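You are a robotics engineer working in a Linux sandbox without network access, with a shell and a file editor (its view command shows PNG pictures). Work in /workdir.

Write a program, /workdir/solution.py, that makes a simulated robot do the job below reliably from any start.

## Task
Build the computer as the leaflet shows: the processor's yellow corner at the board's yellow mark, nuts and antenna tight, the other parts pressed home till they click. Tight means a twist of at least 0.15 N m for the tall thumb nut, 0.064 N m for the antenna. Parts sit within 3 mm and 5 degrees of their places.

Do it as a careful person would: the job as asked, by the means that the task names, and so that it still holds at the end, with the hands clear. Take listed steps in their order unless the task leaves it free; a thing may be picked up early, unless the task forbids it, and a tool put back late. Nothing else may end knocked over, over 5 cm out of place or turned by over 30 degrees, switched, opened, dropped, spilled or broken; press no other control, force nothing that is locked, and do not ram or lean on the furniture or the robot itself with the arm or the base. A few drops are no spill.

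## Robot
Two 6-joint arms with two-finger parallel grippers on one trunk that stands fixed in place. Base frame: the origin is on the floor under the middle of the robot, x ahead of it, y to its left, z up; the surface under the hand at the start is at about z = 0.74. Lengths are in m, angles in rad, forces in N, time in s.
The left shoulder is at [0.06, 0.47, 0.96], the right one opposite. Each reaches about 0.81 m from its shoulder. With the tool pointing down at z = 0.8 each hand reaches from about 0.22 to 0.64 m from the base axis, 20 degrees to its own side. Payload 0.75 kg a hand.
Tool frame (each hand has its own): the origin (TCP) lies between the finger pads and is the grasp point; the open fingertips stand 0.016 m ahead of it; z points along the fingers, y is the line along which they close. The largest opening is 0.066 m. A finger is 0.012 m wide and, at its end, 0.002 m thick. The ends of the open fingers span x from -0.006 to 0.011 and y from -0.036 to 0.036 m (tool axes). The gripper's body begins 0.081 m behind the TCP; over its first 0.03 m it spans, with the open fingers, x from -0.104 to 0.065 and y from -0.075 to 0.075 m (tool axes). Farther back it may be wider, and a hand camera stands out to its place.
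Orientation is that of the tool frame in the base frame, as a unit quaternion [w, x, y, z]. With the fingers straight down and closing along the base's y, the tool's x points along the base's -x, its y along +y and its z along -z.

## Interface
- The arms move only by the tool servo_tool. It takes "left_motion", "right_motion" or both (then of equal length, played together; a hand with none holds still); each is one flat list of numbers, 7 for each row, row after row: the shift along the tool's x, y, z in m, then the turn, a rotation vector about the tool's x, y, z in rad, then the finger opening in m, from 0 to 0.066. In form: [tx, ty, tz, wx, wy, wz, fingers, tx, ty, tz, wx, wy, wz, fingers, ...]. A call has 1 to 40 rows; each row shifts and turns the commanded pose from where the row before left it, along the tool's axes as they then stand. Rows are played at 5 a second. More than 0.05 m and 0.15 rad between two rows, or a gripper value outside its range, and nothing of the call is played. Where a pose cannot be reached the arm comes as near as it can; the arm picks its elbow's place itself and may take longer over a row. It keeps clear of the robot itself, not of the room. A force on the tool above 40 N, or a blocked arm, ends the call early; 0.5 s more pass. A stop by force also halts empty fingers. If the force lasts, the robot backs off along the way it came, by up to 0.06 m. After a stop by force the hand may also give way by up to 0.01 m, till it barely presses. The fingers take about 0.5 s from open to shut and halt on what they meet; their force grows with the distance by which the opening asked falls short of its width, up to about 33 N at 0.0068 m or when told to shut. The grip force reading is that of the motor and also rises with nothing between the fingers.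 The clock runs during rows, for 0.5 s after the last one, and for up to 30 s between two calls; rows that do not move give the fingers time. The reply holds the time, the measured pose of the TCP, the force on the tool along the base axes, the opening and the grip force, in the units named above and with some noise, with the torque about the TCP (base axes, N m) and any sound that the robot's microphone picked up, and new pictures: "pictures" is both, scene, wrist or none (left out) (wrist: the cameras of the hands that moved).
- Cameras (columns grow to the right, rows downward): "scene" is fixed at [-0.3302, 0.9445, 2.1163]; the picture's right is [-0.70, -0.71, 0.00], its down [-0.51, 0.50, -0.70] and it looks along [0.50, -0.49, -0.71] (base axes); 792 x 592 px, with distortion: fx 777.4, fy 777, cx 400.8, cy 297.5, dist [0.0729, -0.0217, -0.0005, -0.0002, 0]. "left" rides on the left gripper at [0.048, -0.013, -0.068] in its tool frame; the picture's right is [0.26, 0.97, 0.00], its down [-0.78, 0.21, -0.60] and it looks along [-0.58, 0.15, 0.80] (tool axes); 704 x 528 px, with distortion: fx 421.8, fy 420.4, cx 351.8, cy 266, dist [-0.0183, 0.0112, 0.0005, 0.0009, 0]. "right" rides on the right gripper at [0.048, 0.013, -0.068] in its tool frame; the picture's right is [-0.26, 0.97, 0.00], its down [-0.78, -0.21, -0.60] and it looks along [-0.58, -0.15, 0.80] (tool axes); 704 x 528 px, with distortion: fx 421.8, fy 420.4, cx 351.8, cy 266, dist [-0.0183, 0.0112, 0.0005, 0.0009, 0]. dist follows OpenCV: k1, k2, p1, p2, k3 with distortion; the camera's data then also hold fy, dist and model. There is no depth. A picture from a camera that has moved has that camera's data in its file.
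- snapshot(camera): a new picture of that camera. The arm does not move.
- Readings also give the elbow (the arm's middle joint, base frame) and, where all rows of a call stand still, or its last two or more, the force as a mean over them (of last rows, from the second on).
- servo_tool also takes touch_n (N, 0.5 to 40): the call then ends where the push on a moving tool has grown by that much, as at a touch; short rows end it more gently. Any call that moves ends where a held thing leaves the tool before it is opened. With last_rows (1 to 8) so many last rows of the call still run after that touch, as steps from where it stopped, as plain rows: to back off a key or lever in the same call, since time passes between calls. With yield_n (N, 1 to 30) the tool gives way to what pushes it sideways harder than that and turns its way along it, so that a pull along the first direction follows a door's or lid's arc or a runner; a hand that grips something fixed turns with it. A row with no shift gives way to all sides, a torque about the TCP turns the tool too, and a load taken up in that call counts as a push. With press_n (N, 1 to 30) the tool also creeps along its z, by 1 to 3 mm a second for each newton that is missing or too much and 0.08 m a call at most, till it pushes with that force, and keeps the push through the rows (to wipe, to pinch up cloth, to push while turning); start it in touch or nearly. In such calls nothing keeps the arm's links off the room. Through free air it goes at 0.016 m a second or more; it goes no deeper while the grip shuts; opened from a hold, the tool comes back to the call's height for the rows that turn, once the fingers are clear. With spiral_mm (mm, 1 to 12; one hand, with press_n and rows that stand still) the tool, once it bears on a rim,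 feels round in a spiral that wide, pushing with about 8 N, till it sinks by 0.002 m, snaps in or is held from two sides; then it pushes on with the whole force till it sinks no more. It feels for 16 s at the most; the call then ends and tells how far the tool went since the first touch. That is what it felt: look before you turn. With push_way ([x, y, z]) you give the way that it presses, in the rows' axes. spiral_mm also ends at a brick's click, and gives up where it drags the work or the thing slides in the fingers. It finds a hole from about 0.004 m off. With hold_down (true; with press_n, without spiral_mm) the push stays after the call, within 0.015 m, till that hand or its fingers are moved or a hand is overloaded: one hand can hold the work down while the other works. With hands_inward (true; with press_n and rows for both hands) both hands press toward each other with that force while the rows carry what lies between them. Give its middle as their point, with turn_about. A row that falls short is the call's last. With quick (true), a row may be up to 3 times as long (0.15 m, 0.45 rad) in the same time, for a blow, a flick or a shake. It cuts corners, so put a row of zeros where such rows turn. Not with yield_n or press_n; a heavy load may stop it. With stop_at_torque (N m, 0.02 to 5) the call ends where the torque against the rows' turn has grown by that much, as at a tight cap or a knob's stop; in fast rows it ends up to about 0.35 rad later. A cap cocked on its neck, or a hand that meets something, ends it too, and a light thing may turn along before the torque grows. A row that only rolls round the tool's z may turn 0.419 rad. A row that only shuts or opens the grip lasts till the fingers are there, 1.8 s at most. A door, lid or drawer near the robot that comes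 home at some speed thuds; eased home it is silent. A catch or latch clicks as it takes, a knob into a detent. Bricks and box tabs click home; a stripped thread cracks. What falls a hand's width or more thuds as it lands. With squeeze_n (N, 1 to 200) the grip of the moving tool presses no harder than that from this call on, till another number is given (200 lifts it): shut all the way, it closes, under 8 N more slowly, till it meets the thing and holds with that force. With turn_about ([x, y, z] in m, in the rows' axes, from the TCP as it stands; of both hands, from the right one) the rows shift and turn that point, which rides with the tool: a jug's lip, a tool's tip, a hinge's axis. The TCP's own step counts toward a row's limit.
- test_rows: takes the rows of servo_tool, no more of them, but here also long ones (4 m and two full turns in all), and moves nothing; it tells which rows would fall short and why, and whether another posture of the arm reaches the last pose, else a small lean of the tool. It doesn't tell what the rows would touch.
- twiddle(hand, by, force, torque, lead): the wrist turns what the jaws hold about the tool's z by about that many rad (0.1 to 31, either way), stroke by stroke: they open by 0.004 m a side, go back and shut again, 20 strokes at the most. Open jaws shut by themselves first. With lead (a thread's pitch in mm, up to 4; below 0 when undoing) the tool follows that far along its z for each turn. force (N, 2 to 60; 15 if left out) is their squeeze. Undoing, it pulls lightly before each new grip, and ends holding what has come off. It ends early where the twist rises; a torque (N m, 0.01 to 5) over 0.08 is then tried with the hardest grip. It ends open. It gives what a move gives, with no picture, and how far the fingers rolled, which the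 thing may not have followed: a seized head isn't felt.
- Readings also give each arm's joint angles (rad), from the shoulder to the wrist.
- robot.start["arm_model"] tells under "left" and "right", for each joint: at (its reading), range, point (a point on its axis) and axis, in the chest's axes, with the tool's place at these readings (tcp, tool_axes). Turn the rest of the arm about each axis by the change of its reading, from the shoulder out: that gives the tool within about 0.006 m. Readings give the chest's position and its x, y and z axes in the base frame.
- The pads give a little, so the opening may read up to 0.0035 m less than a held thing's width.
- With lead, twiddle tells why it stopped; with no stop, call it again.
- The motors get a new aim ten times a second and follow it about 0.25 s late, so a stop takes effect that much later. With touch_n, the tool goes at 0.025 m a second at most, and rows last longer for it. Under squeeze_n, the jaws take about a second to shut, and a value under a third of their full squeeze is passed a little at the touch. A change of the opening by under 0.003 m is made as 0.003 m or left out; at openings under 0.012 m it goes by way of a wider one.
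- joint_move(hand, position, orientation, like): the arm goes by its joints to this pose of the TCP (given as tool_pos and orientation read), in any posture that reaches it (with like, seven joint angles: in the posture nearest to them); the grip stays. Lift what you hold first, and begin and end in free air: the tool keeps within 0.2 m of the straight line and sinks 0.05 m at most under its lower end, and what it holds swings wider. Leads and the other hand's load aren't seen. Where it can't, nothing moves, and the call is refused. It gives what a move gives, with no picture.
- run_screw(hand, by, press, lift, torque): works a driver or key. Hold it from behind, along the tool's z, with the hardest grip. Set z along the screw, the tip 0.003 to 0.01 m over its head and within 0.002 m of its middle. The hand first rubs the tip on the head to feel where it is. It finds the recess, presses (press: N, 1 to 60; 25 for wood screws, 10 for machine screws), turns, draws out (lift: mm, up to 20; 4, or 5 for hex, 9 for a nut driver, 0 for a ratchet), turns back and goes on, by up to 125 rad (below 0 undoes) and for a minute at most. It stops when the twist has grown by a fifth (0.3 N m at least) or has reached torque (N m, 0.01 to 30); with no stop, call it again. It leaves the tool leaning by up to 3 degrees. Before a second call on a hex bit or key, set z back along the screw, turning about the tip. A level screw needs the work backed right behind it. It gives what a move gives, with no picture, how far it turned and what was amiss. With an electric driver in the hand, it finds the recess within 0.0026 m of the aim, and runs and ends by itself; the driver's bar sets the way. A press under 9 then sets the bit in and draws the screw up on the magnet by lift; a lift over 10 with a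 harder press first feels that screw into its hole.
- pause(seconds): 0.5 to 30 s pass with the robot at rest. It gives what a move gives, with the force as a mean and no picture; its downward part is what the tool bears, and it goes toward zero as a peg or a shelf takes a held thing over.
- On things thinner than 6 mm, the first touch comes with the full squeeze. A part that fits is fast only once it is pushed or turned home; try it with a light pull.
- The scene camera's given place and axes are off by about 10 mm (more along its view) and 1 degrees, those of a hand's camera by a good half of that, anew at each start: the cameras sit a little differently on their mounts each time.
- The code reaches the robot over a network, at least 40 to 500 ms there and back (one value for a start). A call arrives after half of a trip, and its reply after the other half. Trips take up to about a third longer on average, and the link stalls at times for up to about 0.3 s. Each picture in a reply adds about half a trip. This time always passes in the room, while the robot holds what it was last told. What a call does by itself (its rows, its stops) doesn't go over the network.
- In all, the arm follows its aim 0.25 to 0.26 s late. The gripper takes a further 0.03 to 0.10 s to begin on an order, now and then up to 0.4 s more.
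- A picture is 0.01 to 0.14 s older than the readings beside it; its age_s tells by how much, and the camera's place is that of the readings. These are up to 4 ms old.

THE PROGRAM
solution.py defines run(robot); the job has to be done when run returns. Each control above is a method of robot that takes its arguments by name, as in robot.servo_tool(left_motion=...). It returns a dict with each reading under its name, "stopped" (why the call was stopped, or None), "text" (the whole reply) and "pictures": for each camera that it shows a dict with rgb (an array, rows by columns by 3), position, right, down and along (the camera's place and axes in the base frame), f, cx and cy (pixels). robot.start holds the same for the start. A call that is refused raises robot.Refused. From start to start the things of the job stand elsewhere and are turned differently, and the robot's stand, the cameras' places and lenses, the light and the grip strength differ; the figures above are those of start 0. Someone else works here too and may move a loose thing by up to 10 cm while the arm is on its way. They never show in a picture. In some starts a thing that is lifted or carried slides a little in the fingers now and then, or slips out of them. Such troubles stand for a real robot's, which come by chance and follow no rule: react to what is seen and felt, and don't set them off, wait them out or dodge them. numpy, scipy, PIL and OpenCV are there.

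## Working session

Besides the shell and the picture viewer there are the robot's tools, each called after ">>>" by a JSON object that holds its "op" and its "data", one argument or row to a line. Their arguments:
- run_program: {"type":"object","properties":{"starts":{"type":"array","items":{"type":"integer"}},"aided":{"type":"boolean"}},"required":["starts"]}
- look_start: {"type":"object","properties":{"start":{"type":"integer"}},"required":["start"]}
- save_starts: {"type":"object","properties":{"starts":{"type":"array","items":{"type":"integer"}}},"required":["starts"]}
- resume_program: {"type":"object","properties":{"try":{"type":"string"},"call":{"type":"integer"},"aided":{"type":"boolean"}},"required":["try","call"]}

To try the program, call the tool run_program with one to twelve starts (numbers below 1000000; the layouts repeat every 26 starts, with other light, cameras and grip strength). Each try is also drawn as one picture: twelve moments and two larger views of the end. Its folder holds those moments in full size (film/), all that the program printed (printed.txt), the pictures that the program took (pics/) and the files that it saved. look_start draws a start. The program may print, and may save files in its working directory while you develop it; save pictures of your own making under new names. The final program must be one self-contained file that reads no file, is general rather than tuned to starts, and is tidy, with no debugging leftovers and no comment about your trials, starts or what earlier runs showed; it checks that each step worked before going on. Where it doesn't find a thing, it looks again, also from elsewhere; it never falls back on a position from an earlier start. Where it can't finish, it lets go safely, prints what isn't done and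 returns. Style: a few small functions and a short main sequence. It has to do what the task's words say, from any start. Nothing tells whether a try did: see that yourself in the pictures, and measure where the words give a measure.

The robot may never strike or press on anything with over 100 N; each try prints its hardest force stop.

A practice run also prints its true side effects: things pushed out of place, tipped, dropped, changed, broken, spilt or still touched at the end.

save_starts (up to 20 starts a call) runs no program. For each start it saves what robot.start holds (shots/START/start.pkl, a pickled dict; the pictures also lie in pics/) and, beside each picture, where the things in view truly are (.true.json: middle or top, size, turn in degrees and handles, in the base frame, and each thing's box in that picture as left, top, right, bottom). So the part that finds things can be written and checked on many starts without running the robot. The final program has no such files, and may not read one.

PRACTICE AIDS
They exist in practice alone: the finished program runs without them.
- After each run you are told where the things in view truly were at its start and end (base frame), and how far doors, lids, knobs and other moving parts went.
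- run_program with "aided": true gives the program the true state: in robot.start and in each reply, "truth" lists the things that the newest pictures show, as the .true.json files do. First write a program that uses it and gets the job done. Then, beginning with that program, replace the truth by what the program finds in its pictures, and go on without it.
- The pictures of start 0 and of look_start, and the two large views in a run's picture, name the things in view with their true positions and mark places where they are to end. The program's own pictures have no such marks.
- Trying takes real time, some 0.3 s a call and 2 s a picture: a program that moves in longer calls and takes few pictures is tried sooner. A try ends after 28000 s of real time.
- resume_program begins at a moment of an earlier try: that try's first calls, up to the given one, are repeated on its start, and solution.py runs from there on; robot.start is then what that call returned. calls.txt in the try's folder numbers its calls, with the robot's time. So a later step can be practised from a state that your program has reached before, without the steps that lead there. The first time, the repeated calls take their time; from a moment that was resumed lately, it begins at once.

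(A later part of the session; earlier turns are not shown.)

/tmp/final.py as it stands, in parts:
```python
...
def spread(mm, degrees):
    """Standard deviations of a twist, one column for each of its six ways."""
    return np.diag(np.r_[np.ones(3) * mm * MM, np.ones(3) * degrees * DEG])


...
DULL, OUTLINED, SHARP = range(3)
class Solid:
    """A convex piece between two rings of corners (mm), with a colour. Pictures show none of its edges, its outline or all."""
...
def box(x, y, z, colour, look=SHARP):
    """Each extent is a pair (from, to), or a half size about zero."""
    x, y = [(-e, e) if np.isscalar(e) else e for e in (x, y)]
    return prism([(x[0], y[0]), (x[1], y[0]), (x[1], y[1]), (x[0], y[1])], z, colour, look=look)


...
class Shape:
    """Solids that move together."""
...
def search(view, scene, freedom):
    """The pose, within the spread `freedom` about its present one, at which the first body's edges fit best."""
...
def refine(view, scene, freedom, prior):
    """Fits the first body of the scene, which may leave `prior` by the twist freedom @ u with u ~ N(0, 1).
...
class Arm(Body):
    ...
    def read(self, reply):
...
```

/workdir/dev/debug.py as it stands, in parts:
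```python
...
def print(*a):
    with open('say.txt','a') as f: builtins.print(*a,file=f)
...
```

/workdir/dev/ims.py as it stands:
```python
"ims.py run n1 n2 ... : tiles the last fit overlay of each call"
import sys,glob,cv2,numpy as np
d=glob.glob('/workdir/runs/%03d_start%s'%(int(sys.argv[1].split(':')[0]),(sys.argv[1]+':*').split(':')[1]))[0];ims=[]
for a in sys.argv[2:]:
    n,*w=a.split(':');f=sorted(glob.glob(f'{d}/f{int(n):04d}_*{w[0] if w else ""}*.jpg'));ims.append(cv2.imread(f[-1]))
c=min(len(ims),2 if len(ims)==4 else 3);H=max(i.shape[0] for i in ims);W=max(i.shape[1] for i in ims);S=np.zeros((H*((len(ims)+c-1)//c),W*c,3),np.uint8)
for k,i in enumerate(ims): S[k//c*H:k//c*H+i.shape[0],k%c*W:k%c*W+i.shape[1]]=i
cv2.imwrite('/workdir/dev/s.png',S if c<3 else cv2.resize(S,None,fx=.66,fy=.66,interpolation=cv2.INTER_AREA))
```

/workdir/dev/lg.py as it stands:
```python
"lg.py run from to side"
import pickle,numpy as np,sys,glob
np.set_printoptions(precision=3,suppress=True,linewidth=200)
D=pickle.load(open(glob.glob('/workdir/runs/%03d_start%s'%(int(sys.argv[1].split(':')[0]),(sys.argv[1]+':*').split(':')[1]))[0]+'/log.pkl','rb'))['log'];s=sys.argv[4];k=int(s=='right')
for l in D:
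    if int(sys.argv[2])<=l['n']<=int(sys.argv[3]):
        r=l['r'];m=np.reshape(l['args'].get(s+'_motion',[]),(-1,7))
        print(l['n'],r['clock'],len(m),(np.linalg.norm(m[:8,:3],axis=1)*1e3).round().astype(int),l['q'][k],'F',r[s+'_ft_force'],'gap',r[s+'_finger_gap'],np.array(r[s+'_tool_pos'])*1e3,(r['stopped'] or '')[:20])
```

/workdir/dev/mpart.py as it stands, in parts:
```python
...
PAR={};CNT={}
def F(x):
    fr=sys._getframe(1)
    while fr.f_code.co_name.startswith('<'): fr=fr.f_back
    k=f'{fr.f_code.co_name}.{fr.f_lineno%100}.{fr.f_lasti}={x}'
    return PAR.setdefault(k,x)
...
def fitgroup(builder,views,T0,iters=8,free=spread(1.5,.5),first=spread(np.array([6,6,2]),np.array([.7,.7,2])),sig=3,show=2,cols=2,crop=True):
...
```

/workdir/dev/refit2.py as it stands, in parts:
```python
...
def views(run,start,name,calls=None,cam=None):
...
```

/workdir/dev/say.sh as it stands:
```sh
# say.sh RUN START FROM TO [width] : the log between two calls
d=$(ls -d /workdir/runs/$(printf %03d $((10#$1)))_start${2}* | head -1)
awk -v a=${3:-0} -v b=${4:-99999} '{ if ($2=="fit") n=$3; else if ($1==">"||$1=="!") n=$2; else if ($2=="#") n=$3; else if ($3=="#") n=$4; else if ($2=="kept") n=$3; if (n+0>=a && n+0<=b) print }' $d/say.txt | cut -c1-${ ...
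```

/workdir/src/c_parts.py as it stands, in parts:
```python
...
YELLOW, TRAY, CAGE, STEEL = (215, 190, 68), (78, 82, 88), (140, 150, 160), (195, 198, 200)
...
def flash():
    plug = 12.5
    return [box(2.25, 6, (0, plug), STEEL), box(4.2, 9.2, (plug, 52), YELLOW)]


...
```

```bash
cd /workdir && bash dev/say.sh 59 310 735 778 200 | grep -v " 0.0 0 u" | grep -v "board" | head -70; python3 dev/ims.py 59:310 777:flash 792:flash 800:flash 830:holder; ls runs/059_start310/f077[0-9]*flash*
```

```text
haul # 735 p [245.7 -55.  801.6] lag [ -1. -31.  -2.  -0.   3.   4.] F [ 4.3  5.5 -6.4] gap 7.8
haul # 736 p [244.6 -55.4 815.6] lag [ -4. -30.  -6.  -2.   3.  11.] F [ 0.3  0.9 -7.7] gap 7.8
haul # 737 p [246.4 -55.1 829. ] lag [ -4. -28.  -5.   5.   0.   4.] F [-1.2  0.7 -8.1] gap 7.8
== kept 737 picked flash stick t 1307.5
   . right travel [ 0.359 -0.026  0.836] spare 0.005 2
   . watch 57
   . left travel [0.324 0.083 0.855] spare 0.007 1
   . left travel [0.324 0.083 0.855] spare 0.007 1
   . fit 740 left flash stick 0.53 107 u 1.4 [ 0.3  0.4 -1.2  0.4 -0.6  0.2]
   . fit 740 right flash stick 0.73 134 u 0.9 [ 0.2 -0.1 -0.1 -0.4 -0.   0.2]
   . fit 740 left flash stick 0.84 106 u 1.8 [ 2.9 -3.8 -2.  -3.4 -2.9  0.2]
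   . fit 740 right flash stick 0.59 128 u 1.3 [-0.2  0.8  0.6 -0.3 -0.   0.7]
  > 740 [-2.3  0.1 37.5 -0.   0.   0.4] [-1.9 -0.3 36.4 -0.  -0.6  0.8] 0.73 F [-3.4 -5.2  3. ] true z 48 [ 2.9 -3.8 -0.9] 1
   . fit 742 left flash stick 0.43 96 u 0.5 [-0.1 -0.1 -0.1  0.  -0.1  0.1]
   . fit 742 right flash stick 0.69 134 u 0.7 [ 0.1  0.1 -0.  -0.  -0.   0. ]
   . fit 742 left flash stick 0.78 98 u 1.4 [ 2.  -2.7 -0.4 -2.2 -2.1  0.2]
   . fit 742 right flash stick 0.51 130 u 1.3 [-0.1  0.4  0.4 -0.4  0.1  0.5]
  > 742 [-1.1  0.3 15.9 -0.2 -0.2  0.2] [-0.7  0.5 15.9 -0.1 -0.2  0.3] 0.69 F [-6.  -7.7  3.7] true z 28 [ 3.3 -4.  -1.5] 0
   . fit 747 left flash stick 0.48 95 u 0.3 [ 0.1  0.  -0.   0.1 -0.1  0. ]
   . fit 747 right flash stick 0.68 133 u 0.4 [ 0.1 -0.1 -0.  -0.2 -0.  -0. ]
   . fit 747 left flash stick 0.74 97 u 1.4 [ 1.8 -2.5 -0.1 -2.4 -1.9  0.2]
   . fit 747 right flash stick 0.55 129 u 1.0 [-0.1  0.4  0.3 -0.2  0.1  0.4]
  > 747 [-0.1  1.  14.2  0.1  0.2 -0.2] [-0.   0.9 14.3 -0.   0.  -0.1] 0.68 F [-2.6 -4.7  0.7] true z 26 [ 3.1 -4.5 -1.1] 0
   . fit 753 left flash stick 0.64 92 u 0.5 [ 0.1 -0.3 -0.1 -0.2 -0.1  0.1]
   . fit 753 right flash stick 0.65 132 u 0.7 [-0.  -0.2 -0.1 -0.1  0.2 -0. ]
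   . fit 753 left flash stick 0.71 91 u 0.9 [ 1.2 -2.8 -0.3 -3.  -1.2 -0.2]
   . fit 753 right flash stick 0.62 129 u 1.1 [-0.1  0.5  0.3  0.   0.1  0.7]
  > 753 [ 2.3  1.1 11.2  0.4 -0.3  0.1] [ 2.2  0.7 11.1  0.  -0.3  0.1] 0.65 F [ 4.   2.9 11.6] true z 23 [ 3.3 -4.6 -1.3] 0
   . fit 755 left flash stick 0.62 92 u 0.8 [ 0.  -0.4  0.2 -0.1 -0.1  0.1]
   . fit 755 right flash stick 0.64 132 u 1.2 [-0.1  0.2  0.  -0.1  0.2 -0.1]
   . fit 755 left flash stick 0.73 94 u 0.9 [ 1.2 -3.   0.1 -3.  -1.2 -0.1]
   . fit 755 right flash stick 0.56 128 u 1.4 [-0.2  0.4  0.4 -0.3  0.1  0.6]
  > 755 [ 0.1 -1.4 11.7 -0.6  0.  -0.3] [ 0.4 -1.  12.8 -0.8  0.  -0.1] 0.64 F [ 6.1  6.4 -5.7] true z 24 [ 3.6 -4.  -0.6] 1
   . fit 758 left flash stick 0.58 97 u 0.5 [ 0.1 -0.1  0.2 -0.  -0.1  0.1]
   . fit 758 right flash stick 0.64 132 u 0.7 [-0.   0.1  0.  -0.   0.1 -0.1]
   . fit 758 left flash stick 0.81 96 u 1.1 [ 1.5 -2.3  0.  -2.2 -1.6  0.2]
   . fit 758 right flash stick 0.63 129 u 1.2 [-0.1  0.5  0.3 -0.2  0.1  0.3]
  > 758 [-0.1 -0.  14.4  0.4 -0.  -0.4] [ 1.4 -1.9 14.8 -2.1 -1.5  0.1] 0.81 F [ 5.1  7.1 -5.8] true z 26 [ 3.8 -5.4 -0.6] 1
   . fit 764 left flash stick 0.75 93 u 0.9 [ 0.  -0.4 -0.1 -0.2 -0.2  0.2]
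   . fit 764 right flash stick 0.48 127 u 1.0 [ 0.  -0.1  0.  -0.3  0.1 -0. ]
   . fit 764 left flash stick 0.81 91 u 0.6 [ 0.6 -0.8 -0.5 -0.  -0.6  0.4]
   . fit 764 right flash stick 0.46 126 u 1.5 [-0.1  0.   0.3 -0.8  0.1  0.2]
  > 764 [ 2.4  0.9 11.3  0.1 -0.6  0.1] [ 2.4  0.4 11.  -0.5 -0.7  0.4] 0.75 F [-6.8 -9.6  7.4] true z 22 [ 4.2 -5.9 -1.4] 3
   . fit 766 left flash stick 0.79 96 u 0.4 [ 0.1  0.1  0.1  0.  -0.   0.1]
   . fit 766 right flash stick 0.56 128 u 0.7 [-0.   0.2  0.1  0.1  0.  -0.1]
  > 766 [ 0.3  1.  15.4 -0.2 -0.3  0.4] [ 0.6  1.3 15.6 -0.  -0.2  0.4] 0.79 F [ 6.8  9.6 -6.1] true z 27 [ 3.4 -5.2 -0.8] 3
   . fit 771 left flash stick 0.79 96 u 0.8 [ 0.  -0.3 -0.2 -0.1 -0.1  0.2]
   . fit 771 right flash stick 0.53 127 u 0.9 [ 0.   0.1  0.1 -0.1  0.1 -0.1]
  > 771 [ 1.   0.3 15.8  0.3 -0.2 -0.2] [ 0.9 -0.1 15.7 -0.  -0.4  0.2] 0.79 F [ 6.3  8.7 -3.9] true z 27 [ 3.8 -5.5 -1.7] 3
   . fit 777 left flash stick 0.82 91 u 0.6 [ 0.1 -0.2 -0.2 -0.1 -0.2  0.1]
   . fit 777 right flash stick 0.6 127 u 0.9 [ 0.   0.2  0.1  0.1  0.1 -0.1]
  > 777 [-0.4 -0.1 11.4  0.2 -0.2  0.6] [-0.5 -0.2 11.3  0.1 -0.3  0.6] 0.82 F [ -8.9 -10.   11. ] true z 23 [ 3.5 -5.6 -1.1] 4
  ! 778 servo_tool {'press_n': 9, 'spiral_mm': 2.6666666666666665, 'push_way': [-0.40213989774776454, 0.0385465828059875, 0.9147664530323537]} None ['the right tool went since the first touch: [0.0006
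runs/059_start310/f0771_557_flash_stick.jpg
runs/059_start310/f0771_558_flash_stick.jpg
runs/059_start310/f0777_561_flash_stick.jpg
runs/059_start310/f0777_562_flash_stick.jpg
```

```bash
cd /workdir && ls runs/059_start310/f07[45]*flash*; bash dev/say.sh 59 310 720 737 200 | head -20; python3 - <<'EOF'
import cv2,numpy as np,glob
d='/workdir/runs/059_start310/'
fs=sorted(glob.glob(d+'f0747*flash*'))
ims=[cv2.imread(f) for f in fs[:4]]
S=np.vstack([np.hstack(ims[:2]),np.hstack(ims[2:])]);cv2.imwrite('/workdir/dev/s.png',cv2.resize(S,None,fx=.98,fy=.98))
EOF
```

```text
runs/059_start310/f0740_511_flash_stick.jpg
runs/059_start310/f0740_512_flash_stick.jpg
runs/059_start310/f0740_513_flash_stick.jpg
runs/059_start310/f0740_514_flash_stick.jpg
runs/059_start310/f0742_517_flash_stick.jpg
runs/059_start310/f0742_518_flash_stick.jpg
runs/059_start310/f0742_519_flash_stick.jpg
runs/059_start310/f0742_520_flash_stick.jpg
runs/059_start310/f0747_523_flash_stick.jpg
runs/059_start310/f0747_524_flash_stick.jpg
runs/059_start310/f0747_525_flash_stick.jpg
runs/059_start310/f0747_526_flash_stick.jpg
runs/059_start310/f0753_529_flash_stick.jpg
runs/059_start310/f0753_530_flash_stick.jpg
runs/059_start310/f0753_531_flash_stick.jpg
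runs/059_start310/f0753_532_flash_stick.jpg
runs/059_start310/f0755_535_flash_stick.jpg
runs/059_start310/f0755_536_flash_stick.jpg
runs/059_start310/f0755_537_flash_stick.jpg
runs/059_start310/f0755_538_flash_stick.jpg
runs/059_start310/f0758_541_flash_stick.jpg
runs/059_start310/f0758_542_flash_stick.jpg
runs/059_start310/f0758_543_flash_stick.jpg
runs/059_start310/f0758_544_flash_stick.jpg
   . fit 724 right holder 0.79 370 u 1.2 [ 0.5  0.1 -0.1  0.  -0.1 -0.2]
   . fit 724 right flash stick 0.73 83 u 0.4 [-0.  -0.1 -0.1 -0.2 -0.  -0.1]
   . fit 726 right holder 0.8 527 u 1.3 [-0.2 -0.3 -0.4 -0.  -0.  -0. ]
   . fit 726 right flash stick 0.82 127 u 1.6 [-0.6 -0.1 -0.3 -0.2  0.5 -0.8]
   . at grip [-0.3  0.1  0.4  0.3 -0.   0.1]
shut # 733 p [246.2 -54.8 792.1] lag [ 1.  5. -2. -1.  0.  2.] F [-0.4 -2.9  3.9] gap 7.8
shut # 734 p [246.2 -54.7 792.1] lag [ 0.  5. -1. -1.  1.  2.] F [-0.3 -1.1  2.4] gap 7.8
haul # 735 p [245.7 -55.  801.6] lag [ -1. -31.  -2.  -0.   3.   4.] F [ 4.3  5.5 -6.4] gap 7.8
haul # 736 p [244.6 -55.4 815.6] lag [ -4. -30.  -6.  -2.   3.  11.] F [ 0.3  0.9 -7.7] gap 7.8
haul # 737 p [246.4 -55.1 829. ] lag [ -4. -28.  -5.   5.   0.   4.] F [-1.2  0.7 -8.1] gap 7.8
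== kept 737 picked flash stick t 1307.5
   . right travel [ 0.359 -0.026  0.836] spare 0.005 2
   . watch 57
   . left travel [0.324 0.083 0.855] spare 0.007 1
   . left travel [0.324 0.083 0.855] spare 0.007 1
```

View /workdir/dev/s.png

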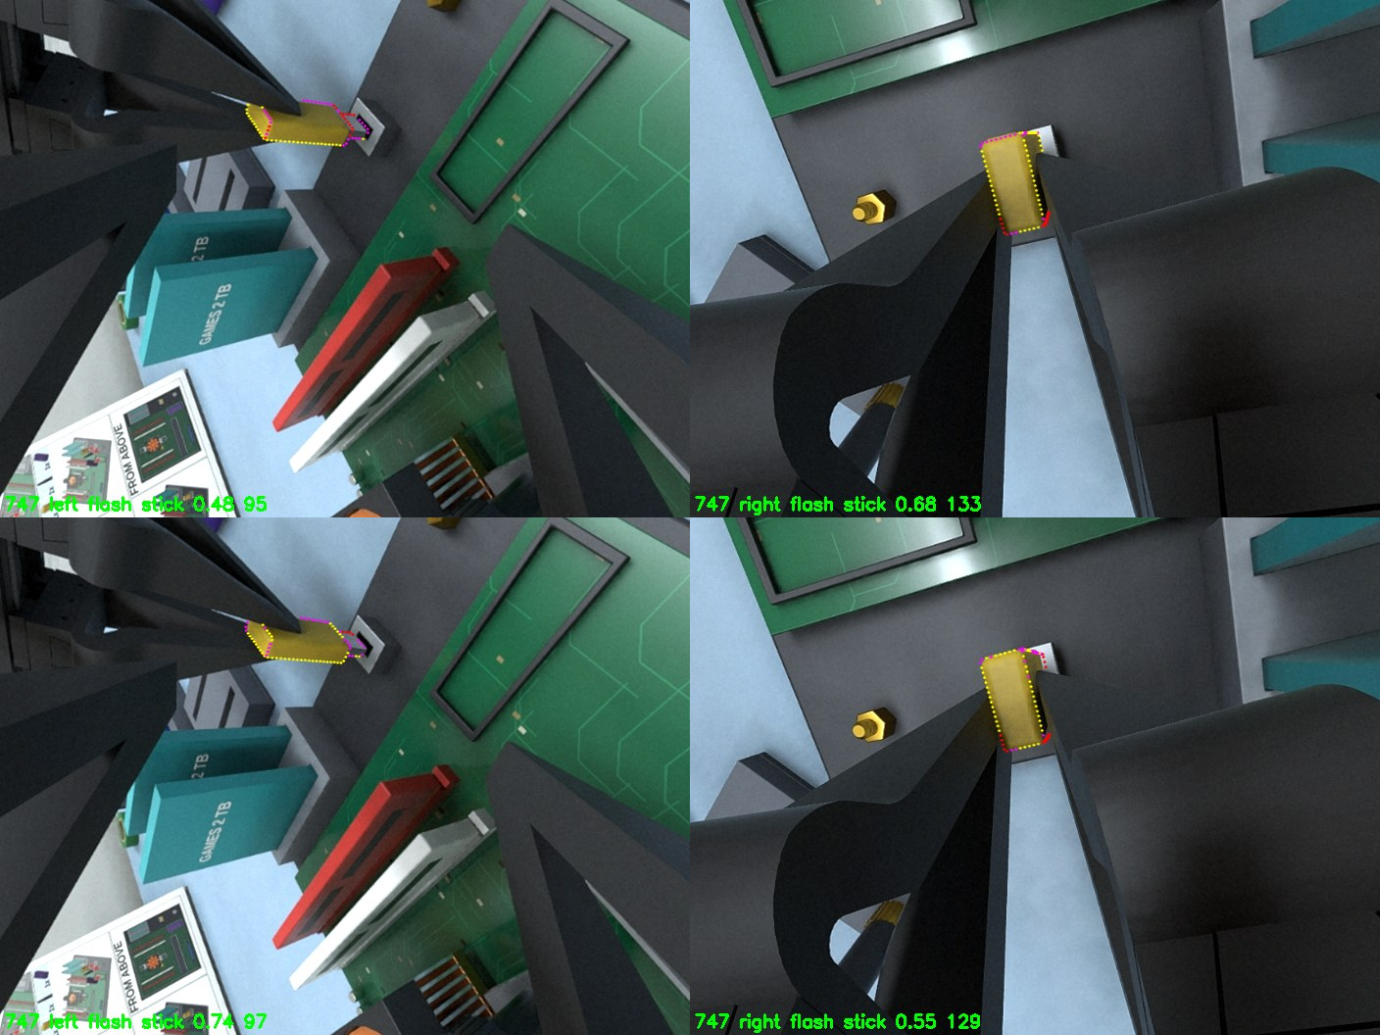

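```bash
cd /workdir && bash dev/say.sh 59 310 690 722 200 | grep "  >" | tail -3; python3 - <<'EOF'
import re,glob
for d in sorted(glob.glob('/workdir/runs/05[289]*')):
    s=open(d+'/say.txt').read()
    m=re.search(r'===== flash stick(.*?)===== heat sink',s,re.S)
    if not m: continue
    t=m.group(1)
    L=[l for l in t.split('\n') if l.startswith('  >')]
    offs=[re.findall(r'\[([^\]]*)\]',l)[1].split()[:3] for l in L]
    sh=re.findall(r'fit \d+ (left|right) flash stick ([\d.]+)',t)
    print(d[-12:],len(L),'spirals',t.count('spiral_mm'),' | '.join(','.join(o) for o in offs[2:7]),' L',[x[1] for x in sh if x[0]=='left'][:3],'R',[x[1] for x in sh if x[0]=='right'][2:5])
EOF
```

```text
  > 711 [ 0.4 -1.1 15.3 -0.   0.  -0. ] [-0.4 -0.6 14.9  0.2  0.1 -0.1] 0.68 F [-4.6 -7.7  1.9] true z 26 [ 2.9 -4.6 -1. ] 0
  > 713 [-0.7 -0.8  6.9  0.1  0.5 -0.2] [-0.7 -0.3  6.5  0.3  0.5 -0.1] 0.7 F [-3.4 -8.2  1.5] true z 17 [ 2.9 -5.4 -0.4] 1
  > 719 [-0.5  1.  -0.   0.4  0.4  0.2] [-0.6  0.2  0.5  0.   0.2  0. ] 0.89 F [-1.4  0.2 -6.4] true z 11 [ 2.8 -4.6 -0.4] 0
052_start208 6 spirals 1 -1.2,-2.2,13.5 | 0.4,0.8,12.4 | -0.1,-0.1,6.4 | -0.,-0.5,-0.7  L ['0.9', '0.71', '0.7'] R ['0.57', '0.51', '0.6']
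052_start211 6 spirals 0 -0.8,-0.3,13.9 | 0.2,-0.,7.8 | 0.2,-0.,5.2 | 0.3,0.1,-0.8  L ['0.79', '0.64', '0.69'] R ['0.69', '0.62', '0.66']
052_start212 6 spirals 1 -1.,-1.3,14.6 | -0.2,0.4,11.9 | 0.3,-0.2,6.1 | 0.2,0.2,-0.3  L ['0.85', '0.72', '0.72'] R ['0.63', '0.63', '0.66']
052_start215 6 spirals 1 -0.1,0.,14.2 | 1.,1.2,13. | 0.,0.2,4.9 | -0.,0.,-0.1  L ['0.91', '0.66', '0.64'] R ['0.62', '0.62', '0.59']
052_start216 7 spirals 0 -0.7,-0.8,13.8 | -0.,0.1,9.2 | 0.1,0.1,7.8 | 0.1,0.2,6.7 | 0.1,-0.1,0.  L ['0.79', '0.62', '0.63'] R ['0.57', '0.67', '0.68']
052_start218 7 spirals 0 0.9,0.8,14.3 | 0.,0.3,9.1 | 0.1,0.6,7.9 | 0.1,0.8,6.5 | 0.1,0.7,-0.4  L ['0.76', '0.67', '0.71'] R ['0.64', '0.68', '0.65']
052_start223 6 spirals 1 0.6,-0.5,14.2 | 0.5,1.2,13. | -0.5,-0.2,5.4 | -0.3,-0.1,-0.4  L ['0.92', '0.68', '0.68'] R ['0.55', '0.51', '0.45']
052_start224 7 spirals 0 0.5,1.1,14.3 | -0.2,-0.1,8.8 | -0.1,-0.,7.3 | -0.2,-0.1,6.4 | -0.1,0.1,-0.2  L ['0.78', '0.6', '0.59'] R ['0.58', '0.58', '0.62']
052_start226 9 spirals 0 -1.,-1.2,13.4 | 1.1,1.7,12.8 | -0.1,0.4,13.2 | 0.1,1.1,16.3 | 0.1,0.3,8.  L ['0.84', '0.63', '0.74'] R ['0.74', '0.79', '0.76']
052_start228 6 spirals 1 -1.5,-1.9,13.6 | 0.6,0.6,12.2 | 0.1,0.1,5.7 | 0.1,0.4,0.8  L ['0.82', '0.7', '0.7'] R ['0.71', '0.61', '0.65']
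052_start231 9 spirals 0 -0.9,-1.,13.1 | 0.8,2.,12.9 | -1.4,-2.1,13.8 | 0.8,-0.3,15.4 | -0.,0.3,8.9  L ['0.91', '0.86', '0.8'] R ['0.69', '0.72', '0.67']
058_start223 6 spirals 0 -0.3,-1.6,13.5 | -0.1,0.2,8.8 | -0.1,0.2,6.8 | -0.2,-0.2,0.2  L ['0.92', '0.67', '0.63'] R ['0.54', '0.61', '0.49']
058_start261 9 spirals 1 -0.1,-0.1,14.4 | 1.6,1.,12.8 | 2.3,1.3,12.7 | -0.7,-1.,12.7 | 0.4,0.2,14.9  L ['0.89', '0.75', '0.72'] R ['0.71', '0.67', '0.62']
058_start262 6 spirals 0 1.2,-0.3,14.8 | -0.,0.3,8.2 | 0.,0.2,5.9 | -0.,0.4,-0.3  L ['0.79', '0.66', '0.63'] R ['0.59', '0.53', '0.53']
058_start265 7 spirals 0 -0.7,-0.2,14.1 | -0.4,0.2,8.9 | -0.3,0.2,7.3 | -0.2,0.3,6.6 | -0.1,-0.7,-0.6  L ['0.83', '0.77', '0.89'] R ['0.59', '0.56', '0.54']
058_start266 9 spirals 1 -0.7,-0.8,13.8 | 1.1,2.7,13.2 | 0.,-0.6,14.4 | 0.4,0.8,16.1 | -0.4,-1.2,13.2  L ['0.84', '0.9', '0.85'] R ['0.67', '0.58', '0.68']
058_start269 6 spirals 0 0.1,-0.9,14.1 | -0.,0.1,8.7 | -0.1,0.2,6.5 | 0.2,0.2,0.2  L ['0.83', '0.75', '0.68'] R ['0.65', '0.67', '0.7']
058_start271 7 spirals 0 -0.7,-1.3,13.4 | -0.,-0.1,9.3 | 0.2,0.2,7.7 | 0.1,0.3,7. | -0.5,-0.4,-0.2  L ['0.93', '0.82', '0.84'] R ['0.59', '0.65', '0.58']
058_start272 6 spirals 0 0.,-1.4,14.9 | 0.,-0.,9.1 | 0.1,0.1,6.9 | 0.2,0.1,0.1  L ['0.85', '0.7', '0.76'] R ['0.67', '0.69', '0.64']
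058_start274 7 spirals 0 0.8,-1.2,14. | 0.2,-0.2,9.1 | 0.1,0.1,7.5 | 0.1,0.,6.5 | -0.2,-0.,-0.2  L ['0.92', '0.71', '0.73'] R ['0.57', '0.6', '0.59']
058_start279 6 spirals 0 0.5,1.7,15.5 | 0.1,0.1,8.2 | 0.1,0.4,6. | 0.2,0.5,-0.2  L ['0.93', '0.73', '0.78'] R ['0.73', '0.66', '0.66']
058_start281 8 spirals 0 0.4,-0.3,15.1 | -0.,0.2,9.4 | 0.,0.2,8.2 | -0.,0.1,7.2 | 0.1,-0.,6.5  L ['0.91', '0.83', '0.74'] R ['0.68', '0.65', '0.55']
059_start287 11 spirals 0 0.1,-0.5,14.4 | 0.,0.,9.7 | 0.1,0.1,8.6 | 0.1,0.2,8.4 | 0.1,0.3,8.1  L ['0.68', '0.78', '0.74'] R ['0.73', '0.7', '0.67']
059_start288 7 spirals 0 0.4,-0.3,14.1 | 0.1,0.4,9.5 | 0.2,0.6,8.1 | 0.2,0.7,6.9 | 0.3,0.8,-0.2  L ['0.78', '0.69', '0.68'] R ['0.68', '0.66', '0.68']
059_start293 6 spirals 0 1.,-0.5,14.5 | -0.,0.2,8.7 | 0.,0.1,6.5 | 0.1,-0.7,-0.9  L ['0.89', '0.79', '0.78'] R ['0.67', '0.65', '0.64']
059_start294 6 spirals 1 0.2,0.9,14.3 | 0.3,1.1,12.8 | -0.1,-0.,6. | -0.2,-0.,0.1  L ['0.76', '0.74', '0.61'] R ['0.5', '0.52', '0.48']
059_start298 12 spirals 1 -0.6,-0.5,13.2 | 1.4,2.1,12.6 | 0.3,0.7,13. | 0.1,0.7,15.2 | 1.2,0.2,12.7  L ['0.96', '0.64', '0.75'] R ['0.56', '0.6', '0.55']
059_start300 6 spirals 1 -0.4,-0.9,13.6 | 0.7,0.9,12.4 | -0.1,0.2,5.7 | -0.,-0.1,-0.3  L ['0.93', '0.69', '0.74'] R ['0.62', '0.66', '0.63']
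059_start301 6 spirals 0 0.3,0.7,14.6 | -0.3,0.1,9. | -0.1,0.3,6.8 | 0.4,-0.3,-0.5  L ['0.94', '0.77', '0.65'] R ['0.67', '0.64', '0.66']
059_start308 6 spirals 1 0.7,-0.8,13.9 | 0.4,1.2,12.4 | -0.,0.3,5.5 | 0.1,0.4,-0.5  L ['0.75', '0.78', '0.77'] R ['0.61', '0.59', '0.56']
059_start309 7 spirals 0 -1.8,-2.,14.1 | -0.1,-0.1,9.4 | -0.1,0.1,7.4 | -0.1,0.1,6.6 | -0.1,0.4,-0.2  L ['0.9', '0.76', '0.72'] R ['0.6', '0.61', '0.58']
059_start310 19 spirals 1 -0.,0.9,14.3 | 2.2,0.7,11.1 | 0.4,-1.,12.8 | 1.4,-1.9,14.8 | 2.4,0.4,11.  L ['0.53', '0.84', '0.43'] R ['0.73', '0.59', '0.69']
059_start311 6 spirals 1 1.1,0.2,14.2 | 0.3,1.2,12.7 | 0.1,0.3,5.4 | 0.2,0.3,-0.6  L ['0.74', '0.62', '0.66'] R ['0.59', '0.61', '0.6']
```

```bash
cd /workdir && python3 dev/lg.py 59:310 741 766 right | cut -c1-170; python3 dev/lg.py 59:295 63 76 left | cut -c1-170
```

```text
741 1316.9 4 [5 5 5 5] [0.911 0.657 1.468 0.297 0.787 2.339] F [-7.6, -8.4, 3.8] gap 0.0078 [354.7 -22.5 814.1] 
742 1317.7 1 [0] [0.91  0.658 1.467 0.298 0.786 2.339] F [-6.0, -7.7, 3.7] gap 0.0078 [355.1 -22.3 814.1] 
743 1319.3 3 [2 0 0] [0.904 0.662 1.466 0.309 0.78  2.346] F [-6.2, -7.9, 3.1] gap 0.0078 [357.7 -22.5 812.7] 
744 1320.4 3 [2 0 0] [0.904 0.663 1.465 0.309 0.784 2.327] F [-7.0, -7.7, 2.1] gap 0.0078 [357.4 -22.9 812.4] 
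745 1321.6 3 [1 0 0] [0.907 0.663 1.464 0.298 0.791 2.337] F [-2.4, -5.6, 1.5] gap 0.0078 [356.2 -23.7 811.8] 
746 1322.8 3 [1 0 0] [0.908 0.663 1.464 0.307 0.785 2.339] F [-3.5, -4.3, 1.5] gap 0.0078 [355.9 -21.9 812.4] 
747 1323.5 1 [0] [0.908 0.663 1.464 0.307 0.785 2.339] F [-2.6, -4.7, 0.7] gap 0.0078 [355.9 -21.9 812.4] 
748 1325.2 3 [2 0 0] [0.908 0.664 1.464 0.309 0.787 2.34 ] F [0.6, 0.2, 1.8] gap 0.0078 [355.3 -22.  812.1] 
749 1326.3 3 [1 0 0] [0.908 0.665 1.467 0.309 0.788 2.328] F [-3.6, -4.0, 1.2] gap 0.0078 [354.6 -22.8 810.9] 
750 1327.5 3 [3 0 0] [0.907 0.664 1.465 0.307 0.79  2.34 ] F [-7.5, -8.9, 0.8] gap 0.0078 [355.3 -23.1 811.3] 
751 1328.7 3 [1 0 0] [0.905 0.665 1.464 0.312 0.787 2.327] F [-2.0, -2.9, 4.0] gap 0.0078 [356.4 -22.6 811.7] 
752 1330.8 8 [3 3 3 3 3 0 0 0] [0.904 0.669 1.468 0.314 0.77  2.323] F [4.4, 3.7, 12.7] gap 0.0078 [357.9 -22.  809.2] 
753 1331.6 1 [0] [0.904 0.669 1.468 0.314 0.77  2.323] F [4.0, 2.9, 11.6] gap 0.0078 [357.9 -22.  809.2] 
754 1333.4 4 [8 8 8 8] [0.907 0.665 1.469 0.304 0.781 2.342] F [2.6, 4.1, -6.1] gap 0.0078 [356.1 -23.6 809.9] 
755 1334.4 1 [0] [0.907 0.664 1.468 0.302 0.781 2.342] F [6.1, 6.4, -5.7] gap 0.0078 [356.3 -23.1 810.8] 
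756 1336.0 3 [2 0 0] [0.908 0.654 1.475 0.319 0.773 2.323] F [9.5, 10.9, -6.0] gap 0.0078 [355.  -21.3 814.6] 
757 1337.2 3 [3 0 0] [0.904 0.654 1.487 0.326 0.759 2.325] F [6.7, 8.4, -5.5] gap 0.0078 [355.6 -23.  812.2] 
758 1338.0 1 [0] [0.904 0.653 1.487 0.325 0.759 2.325] F [5.1, 7.1, -5.8] gap 0.0078 [355.7 -23.1 812.3] 
759 1339.6 3 [1 0 0] [0.892 0.653 1.496 0.387 0.749 2.264] F [8.4, 10.7, -4.0] gap 0.0078 [355.6 -21.4 813. ] 
760 1341.0 3 [3 0 0] [0.887 0.652 1.508 0.407 0.741 2.26 ] F [9.0, 10.3, -4.9] gap 0.0078 [355.  -23.4 810.8] 
761 1342.1 3 [1 0 0] [0.887 0.651 1.512 0.403 0.736 2.251] F [8.7, 11.4, -4.2] gap 0.0078 [355.5 -24.5 810. ] 
762 1343.3 3 [3 0 0] [0.887 0.651 1.512 0.403 0.736 2.264] F [2.5, 4.0, -5.1] gap 0.0078 [355.6 -24.3 810.3] 
763 1346.5 13 [3 3 3 3 3 3 3 3] [0.889 0.661 1.499 0.396 0.735 2.258] F [-6.9, -11.7, 8.6] gap 0.0078 [357.2 -22.  808.4] 
764 1347.3 1 [0] [0.889 0.661 1.499 0.396 0.735 2.258] F [-6.8, -9.6, 7.4] gap 0.0078 [357.3 -21.9 808.4] 
765 1349.1 4 [8 8 8 8] [0.888 0.653 1.5   0.405 0.745 2.255] F [7.5, 10.4, -6.8] gap 0.0078 [355.6 -21.5 812.7] 
766 1349.9 1 [0] [0.888 0.652 1.501 0.405 0.745 2.255] F [6.8, 9.6, -6.1] gap 0.0078 [355.6 -21.6 812.8] 
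63 132.7 1 [0] [-0.332  0.999  0.903  0.318  0.632 -0.538] F [2.5, -1.9, 4.8] gap 0.0655 [718.9 281.6 816.1] 
64 134.7 2 [12 12] [-0.335  1.04   0.907  0.372  0.587 -0.6  ] F [2.5, 0.0, 3.8] gap 0.0519 [720.  282.7 793.5] 
65 135.7 1 [0] [-0.335  1.04   0.907  0.372  0.587 -0.6  ] F [2.0, -0.9, 4.3] gap 0.0519 [719.8 282.6 793. ] 
66 137.5 3 [2 0 0] [-0.335  1.042  0.91   0.37   0.579 -0.586] F [-6.2, 2.3, 4.6] gap 0.0519 [719.7 282.  791.2] 
67 138.9 3 [1 0 0] [-0.335  1.045  0.912  0.372  0.579 -0.595] F [-11.4, 4.0, 3.8] gap 0.0519 [719.1 282.4 789.1] 
68 139.9 1 [3] [-0.335  1.053  0.91   0.372  0.579 -0.597] F [-17.4, 6.6, 4.5] gap 0.0519 [718.1 282.7 784. ] 
69 141.4 3 [3 0 0] [-0.335  1.054  0.908  0.38   0.564 -0.6  ] F [-3.9, 1.2, 2.3] gap 0.0519 [720.7 282.  785.8] 
70 142.8 3 [1 0 0] [-0.335  1.055  0.909  0.382  0.571 -0.6  ] F [0.0, 0.2, 2.1] gap 0.0519 [719.7 282.9 784.5] 
71 144.3 3 [1 0 0] [-0.335  1.054  0.909  0.377  0.58  -0.599] F [-14.1, 6.2, 2.1] gap 0.0519 [718.4 283.6 783.7] 
72 145.8 3 [2 0 0] [-0.335  1.055  0.896  0.37   0.582 -0.593] F [-2.2, 0.5, 2.6] gap 0.0519 [721.  281.8 788. ] 
73 147.5 3 [0 0 0] [-0.335  1.055  0.898  0.368  0.579 -0.595] F [-12.1, 3.7, 2.6] gap 0.0359 [720.9 281.7 787.5] 
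74 149.7 7 [3 3 3 3 0 0 0] [-0.334  1.054  0.91   0.389  0.559 -0.607] F [2.8, -1.0, 5.8] gap 0.0359 [721.4 282.5 785.8] 
75 151.3 3 [0 0 0] [-0.335  1.053  0.91   0.393  0.563 -0.609] F [-5.4, 2.5, 7.1] gap 0.0277 [721. 283. 786.] 
76 153.4 6 [2 2 2 0 0 0] [-0.334  1.055  0.909  0.393  0.56  -0.606] F [5.3, -3.0, 3.9] gap 0.0269 [721.8 283.1 786. ] 
```

```bash
cd /workdir && ls runs/059_start310/pics | head -3; ls runs/059_start310/pics | wc -l; python3 - <<'EOF'
import cv2,numpy as np,glob
def crop(f,c,r=70):
    im=cv2.imread(f);x,y=c;return cv2.resize(im[max(0,y-r):max(0,y-r)+2*r,max(0,x-r):max(0,x-r)+2*r],None,fx=3.3,fy=3.3,interpolation=cv2.INTER_CUBIC)
d='/workdir/runs/059_start310/'
a=[crop(d+'f0747_523_flash_stick.jpg',(315,125)),crop(d+'f0747_525_flash_stick.jpg',(315,125)),crop(d+'f0747_524_flash_stick.jpg',(330,180))]
b=[crop(sorted(glob.glob(d+'f0747*board*'))[0],(315,125)),crop(sorted(glob.glob(d+'f0740*board*'))[0],(270,125)),crop(sorted(glob.glob(d+'f0747*board*'))[1],(330,180))]
cv2.imwrite('/workdir/dev/s.png',np.vstack([np.hstack(a),np.hstack(b)]))
EOF
```

```text
000_left.json
000_left.png
000_right.json
574
```

View /workdir/dev/s.png

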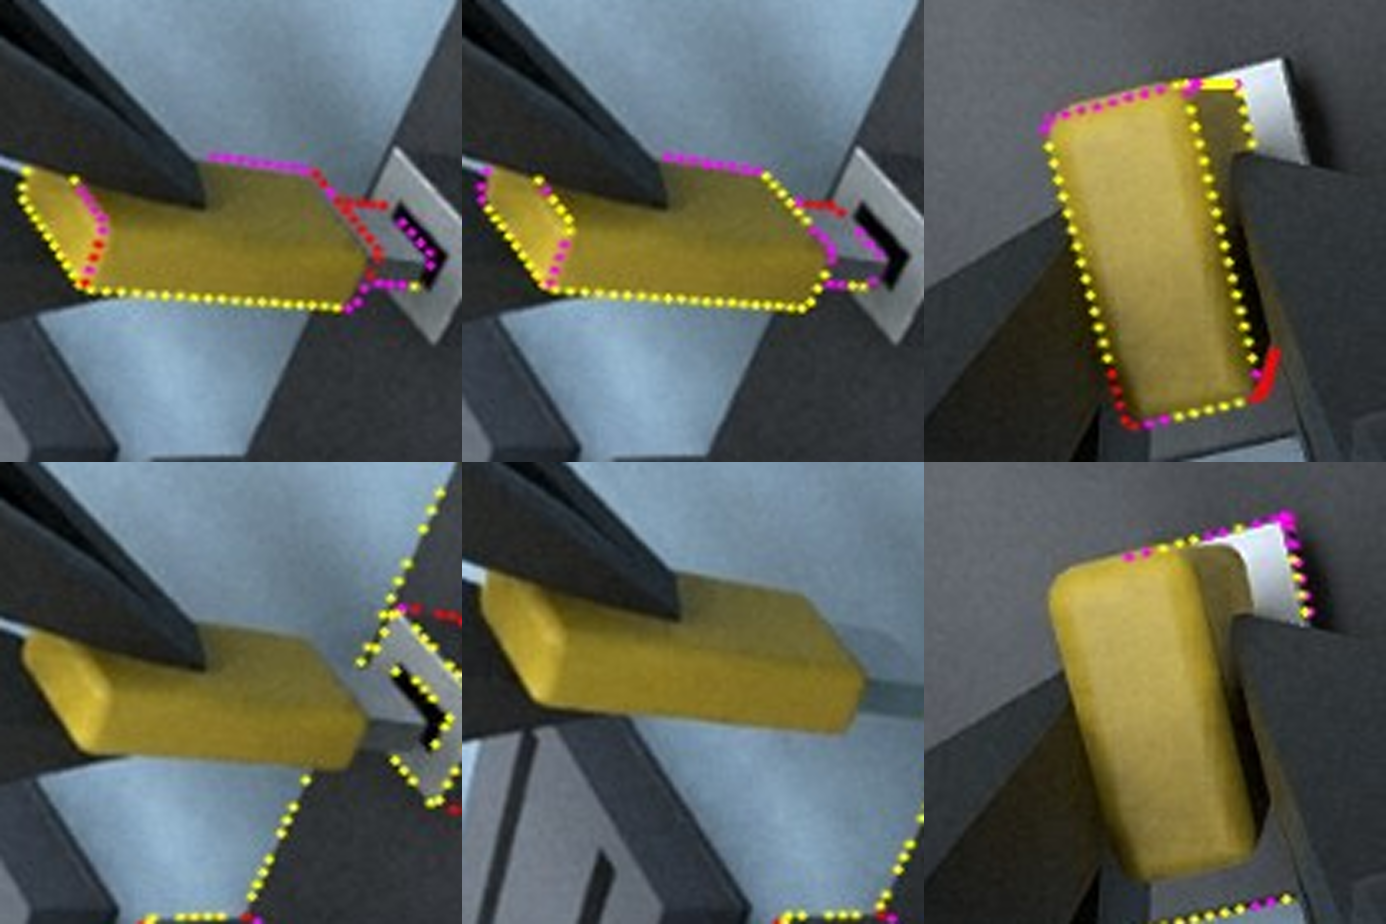

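```bash
cd /workdir && cat dev/refit2.py; cat dev/mcard.py; cat dev/wstats.py | head -30
```

```text
"helpers: refit a model on the pictures of runs (dir given)"
import glob,json
exec(open('/workdir/dev/mpart.py').read())
def views(run,start,name,calls=None,cam=None):
    d=f'/workdir/runs/{run:03d}_start{start}';D=pickle.load(open(d+'/log.pkl','rb'));out=[]
    for side in ('left','right'):
        if cam and cam!=side: continue
        ls=[l for l in D['log'] if l['args'].get('pictures')=='wrist' and side+'_motion' in l['args']]
        fs=sorted(glob.glob(f'{d}/pics/*_{side}.png'),key=lambda f:int(f.split('/')[-1].split('_')[0]))[-len(ls):] if ls else []
        for l,f in zip(ls,fs):
            fit=[x for x in D['fits'] if x['n']==l['n'] and x['cam']==side]
            mine=[x for x in fit if x['name']==name]
            if not mine or (calls and l['n'] not in calls): continue
            p=json.load(open(f[:-3]+'json'));p['rgb']=cv2.imread(f)[...,::-1]
            ks=glob.glob(d+'/k*.pkl');g=pickle.load(open(ks[0],'rb'))['gains'];g=g[sorted(g)[side=='right']]
            v=View(p,mine[0]['T'],g);v.T0=mine[0]['B'];v.n=l['n'];v.q=mine[0]['share'];v.side=side;v.file=f
            mount=inv(toolT(l['r'],side))@camT(p)
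            v.extra=[(Shape(hand(l['r'][side+'_finger_gap']+.002)),v.T@inv(mount))];v.fits={x['name']:v.T@inv(x['T'])@x['B'] for x in fit};out.append(v)
    return out
exec(open('/workdir/dev/refit2.py').read())
import io,contextlib
def gather(name,nl,nr,ss=(208,211,212,215,216,218,224,226,228,231)):
    VS=[]
    for s in ss:
        vs=views(52,s,name);L=[v for v in vs if v.side=='left'];R=[v for v in vs if v.side=='right']
        for v in L[:nl]+R[:nr]+R[-1:]+L[-1:]:
            for k,sol in (('board',board),('card rack',card_rack)):
                if k in v.fits: v.extra.append((Shape(sol()),v.fits[k]))
            VS.append(v)
    return VS
def score(sol):
    sh=Shape(sol);out=[]
    for v in VS:
        sc=[(sh,v.T0)]+v.extra;fr=spread(1.0,1.5);sc[0]=(sh,search(v,sc,fr));r=refine(v,sc,fr,v.T0);out.append((r[0],r[1],v.side=='left'))
    o=np.array(out);return [np.percentile(o[o[:,2]==k,0],[10,50]).round(2) for k in (1,0)],o[:,1].mean().round()
def g(look=SHARP):
    fx=F(25.8);r=F(29.0);fy=F(38.0);fz=F(39.5)
    fans = [post(0, 0, r, (0, 0.05), DARK, sides=28).placed(shift(-fx*MM, fy*MM * s, fz*MM) @ turn(Y, -np.pi / 2)) for s in (-1, 1)]
    return fans + [box(0.8, F(44.0), (0, 7), GOLD), box(F(0.9), F(80.0), (F(7.0), F(75.0)), tint(GREEN, 0.5),look), box((-fx, -1), F(78.8), (F(9.3), F(71.3)), SHROUD,look)]
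def so():
    return [box(0.8, F(17.0), (0, 7), GOLD), box(F(1.1), F(50.0), (F(7.0), F(55.7)), BLUE, OUTLINED), box(F(3.7), F(34.5), (F(9.5), F(47.3)), BLUE, OUTLINED)]
for name,bs in (('graphics card',[g,lambda:g(OUTLINED)]),('sound card',[so])):
    VS=gather(name,1,3)
    for b in bs:
        PAR.clear();print(name,len(VS),score(b()))
        with contextlib.redirect_stdout(io.StringIO()): fitgroup(b,[v for v in VS if v.q>.4],None,8,spread(1,1.5),spread(1,1.5),sig=.7)
        print({k.split('=')[1]:round(float(v),2) for k,v in PAR.items()},score(b()),flush=True)
import sys,glob,re,numpy as np,collections
W=collections.defaultdict(list);P=collections.defaultdict(list)
for d in sorted(sum([glob.glob('/workdir/runs/%03d_start*'%int(r)) for r in sys.argv[1:]],[])):
    try: L=open(d+'/say.txt').read().split('\n')
    except: continue
    part=None;first=True;fits=[];last=None;n=0
    for l in L:
        if '=====' in l:
            part=l.split('===== ')[1];first=True;fits=[];n=0;rec=None
        m=re.match(r'   \. fit (\d+) (left|right) (.*?) ([\d.]+) (\d+) u',l)
        if m and m[3]==part: fits.append((int(m[1]),m[2],float(m[4]),int(m[5])))
        if l.startswith('  >') and part:
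            c=int(l.split()[1]);v=re.findall(r'\[([^\]]*)\]',l);last=np.array(v[1].split(),float);n+=1
            if first:
                f=[x for x in fits if x[0]==c]
                if f:
                    w=[x for x in f if x[1]==f[0][1]]
                    rec=[max(x[2] for x in w),w[0][3],0,d[-11:]];W[part].append(rec)
                first=False
            if rec: rec[2]=n
        if l.startswith('press 5 ') and last is not None: P[part].append((np.hypot(*last[:2]),np.hypot(*last[3:5]),d[-11:]))
for k,v in W.items():
    s=np.array([x[:3] for x in v]);print('%-20s n=%d share pct10/50 %.2f %.2f count min/med %d %d; poor:'%(k,len(v),*np.percentile(s[:,0],[10,50]),s[:,1].min(),np.median(s[:,1])),[(x[3],x[0],x[2]) for x in v if x[0]<.4][:6],'median inspects',np.median(s[:,2]))
for k,v in P.items():
    print('%-20s aside'%k,sorted([round(x[0],1) for x in v])[-5:],'tilt',sorted([round(x[1],1) for x in v])[-5:])
```

```bash
cd /workdir && cat dev/mpart.py; cat > dev/mflash.py <<'EOF'
exec(open('/workdir/dev/refit2.py').read())
import io,contextlib
VS=[]
for run,ss in ((59,(301,308,310,311,294,309,293,287,288,298,300)),(58,(223,261,266,272,274))):
    for s in ss:
        vs=views(run,s,'flash stick');L=[v for v in vs if v.side=='left'];R=[v for v in vs if v.side=='right']
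        for v in L[:2]+R[:3]:
            for k,sol in (('board',board),('holder',holder)):
                if k in v.fits: v.extra.append((Shape(sol()),v.fits[k]))
            VS.append(v)
def score(sol):
    sh=Shape(sol);out=[]
    for v in VS:
        sc=[(sh,v.T0)]+v.extra;fr=spread(1.0,1.5);sc[0]=(sh,search(v,sc,fr));r=refine(v,sc,fr,v.T0);out.append((r[0],r[1],v.side=='left'))
    o=np.array(out);return [np.percentile(o[o[:,2]==k,0],[10,50]).round(2) for k in (1,0)],o[:,1].mean().round()
def rounded(x, y, z, bevel, colour):
    def ring(inset, height):
        a, b, c = x - inset, y - inset, bevel - 0.41 * inset
        return [(u * p, v * q, height) for u, v in ((1, 1), (-1, 1), (-1, -1), (1, -1)) for p, q in [(a, b - c), (a - c, b)][::u * v]]
    rings = [ring(bevel, z[0]), ring(0, z[0] + bevel), ring(0, z[1] - bevel), ring(bevel, z[1])]
    return [Solid(a, b, colour, OUTLINED) for a, b in zip(rings, rings[1:])]
def new():
    plug=F(12.0)
    return [box(F(2.25), F(6.0), (0, plug), STEEL)]+rounded(F(4.5),F(9.5),(plug,F(52.0)),F(1.2),YELLOW)
print(len(VS),score(flash()),score(new()))
with contextlib.redirect_stdout(io.StringIO()): fitgroup(new,[v for v in VS if v.q>.4],None,8,spread(1,1.5),spread(1,1.5),sig=.7)
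print({k:round(float(v),2) for k,v in PAR.items()},score(new()),flush=True)
EOF
time python3 dev/mflash.py
```

```text
import sys
exec(open('/workdir/dev/lib.py').read())
import inspect
PAR={};CNT={}
def F(x):
    fr=sys._getframe(1)
    while fr.f_code.co_name.startswith('<'): fr=fr.f_back
    k=f'{fr.f_code.co_name}.{fr.f_lineno%100}.{fr.f_lasti}={x}'
    return PAR.setdefault(k,x)
def at(s,x=0,y=0,z=0): return [k.placed(shift(x*MM,y*MM,z*MM)) for k in s]
def tpose(truth,*words):
    ts=[t for t in truth if any(w in t['name'] if len(w)>6 or w!='cooler' else t['name']=='cooler' for w in words)]
    return on_table(*np.mean([t['centre'] for t in ts],0)[:2],(ts[0]['yaw']+90)*DEG)
def fitgroup(builder,views,T0,iters=8,free=spread(1.5,.5),first=spread(np.array([6,6,2]),np.array([.7,.7,2])),sig=3,show=2,cols=2,crop=True):
    def build(P):
        PAR.update(P);return [Shape(builder())]
    build({});P=dict(PAR);sh=build(P)[0];obs=[]
    for v in views:
        t0=getattr(v,'T0',T0)
        T=search(v,[(sh,t0)]+v.extra,first)
        obs.append(dict(view=v,T=[T],extra=v.extra,free=lambda o:[free]))
    bundle(build,P,obs,iters,{k:sig for k in P},reach=(8,6,5,4,3,2.5,2,1.5))
    sh=build(P)[0];ims=[]
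    for o in obs:
        v=o['view'];print((twist_of(inv(getattr(v,'T0',T0))@o['T'][0])/np.repeat([MM,DEG],3)).round(1))
        px=v.pixels(apply(inv(v.T)@o['T'][0],sh.corners));lo=np.clip(px.min(0)-25,0,v.size);hi=np.clip(px.max(0)+25,0,v.size)
        s=min(3,440/(hi-lo).max())
        ims.append(overlay(v,[(sh,o['T'][0])]+v.extra,[0],s,(*lo,*hi)))
    tile(ims,cols)
    # colours
    acc={}
    for o in obs:
        v=o['view'];g=np.stack(np.meshgrid(*[np.arange(2,n-2,2.) for n in v.size]),-1).reshape(-1,2)
        keys=sorted({tuple(s.colour) for s in sh.solids})
        near,col,own=render(v,[(sh,o['T'][0])]+v.extra,g)
        for k in keys:
            f=col.sum(1)/sum(k);m=(own==0)&(norm(col/f[:,None]-k,axis=1)<.01)&(f<=1.001)&(f>.5)
            if m.sum()>10: acc.setdefault(k,[]).append(np.median(v.rgb[np.int32(g[m,1]),np.int32(g[m,0])]/f[m,None],0))
    for k,a in acc.items(): print(np.int32(k),"seen",np.median(a,0).round(),end="; ")
    return obs
def load(run,ids):
    data,truth=pickle.load(open(f'/workdir/runs/{run}/data.pkl','rb'));out=[]
    for i in ids:
        d=data[i];v=View(d['pic'],d['T'],d['gain']);v.extra=[(Shape(hand(d['gap'])),d['tool'])];out.append(v)
    return out,truth
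def load5(ids):
    L=pickle.load(open('/workdir/runs/005_start0/log.pkl','rb'));L=[l for l in L if l['r'].get('pictures')]
    return L
80 ([array([0.38, 0.43]), array([0.52, 0.79])], np.float64(120.0)) ([array([0.49, 0.57]), array([0.58, 0.9 ])], np.float64(142.0))
{'new.23.14=12.0': 12.18, 'new.24.46=2.25': 2.34, 'new.24.66=6.0': 5.97, 'new.24.122=4.5': 4.33, 'new.24.142=9.5': 9.36, 'new.24.164=52.0': 51.17, 'new.24.186=1.2': 1.2} ([array([0.51, 0.59]), array([0.64, 0.92])], np.float64(142.0))
real	0m18.507s
user	0m26.187s
sys	0m1.671s
```

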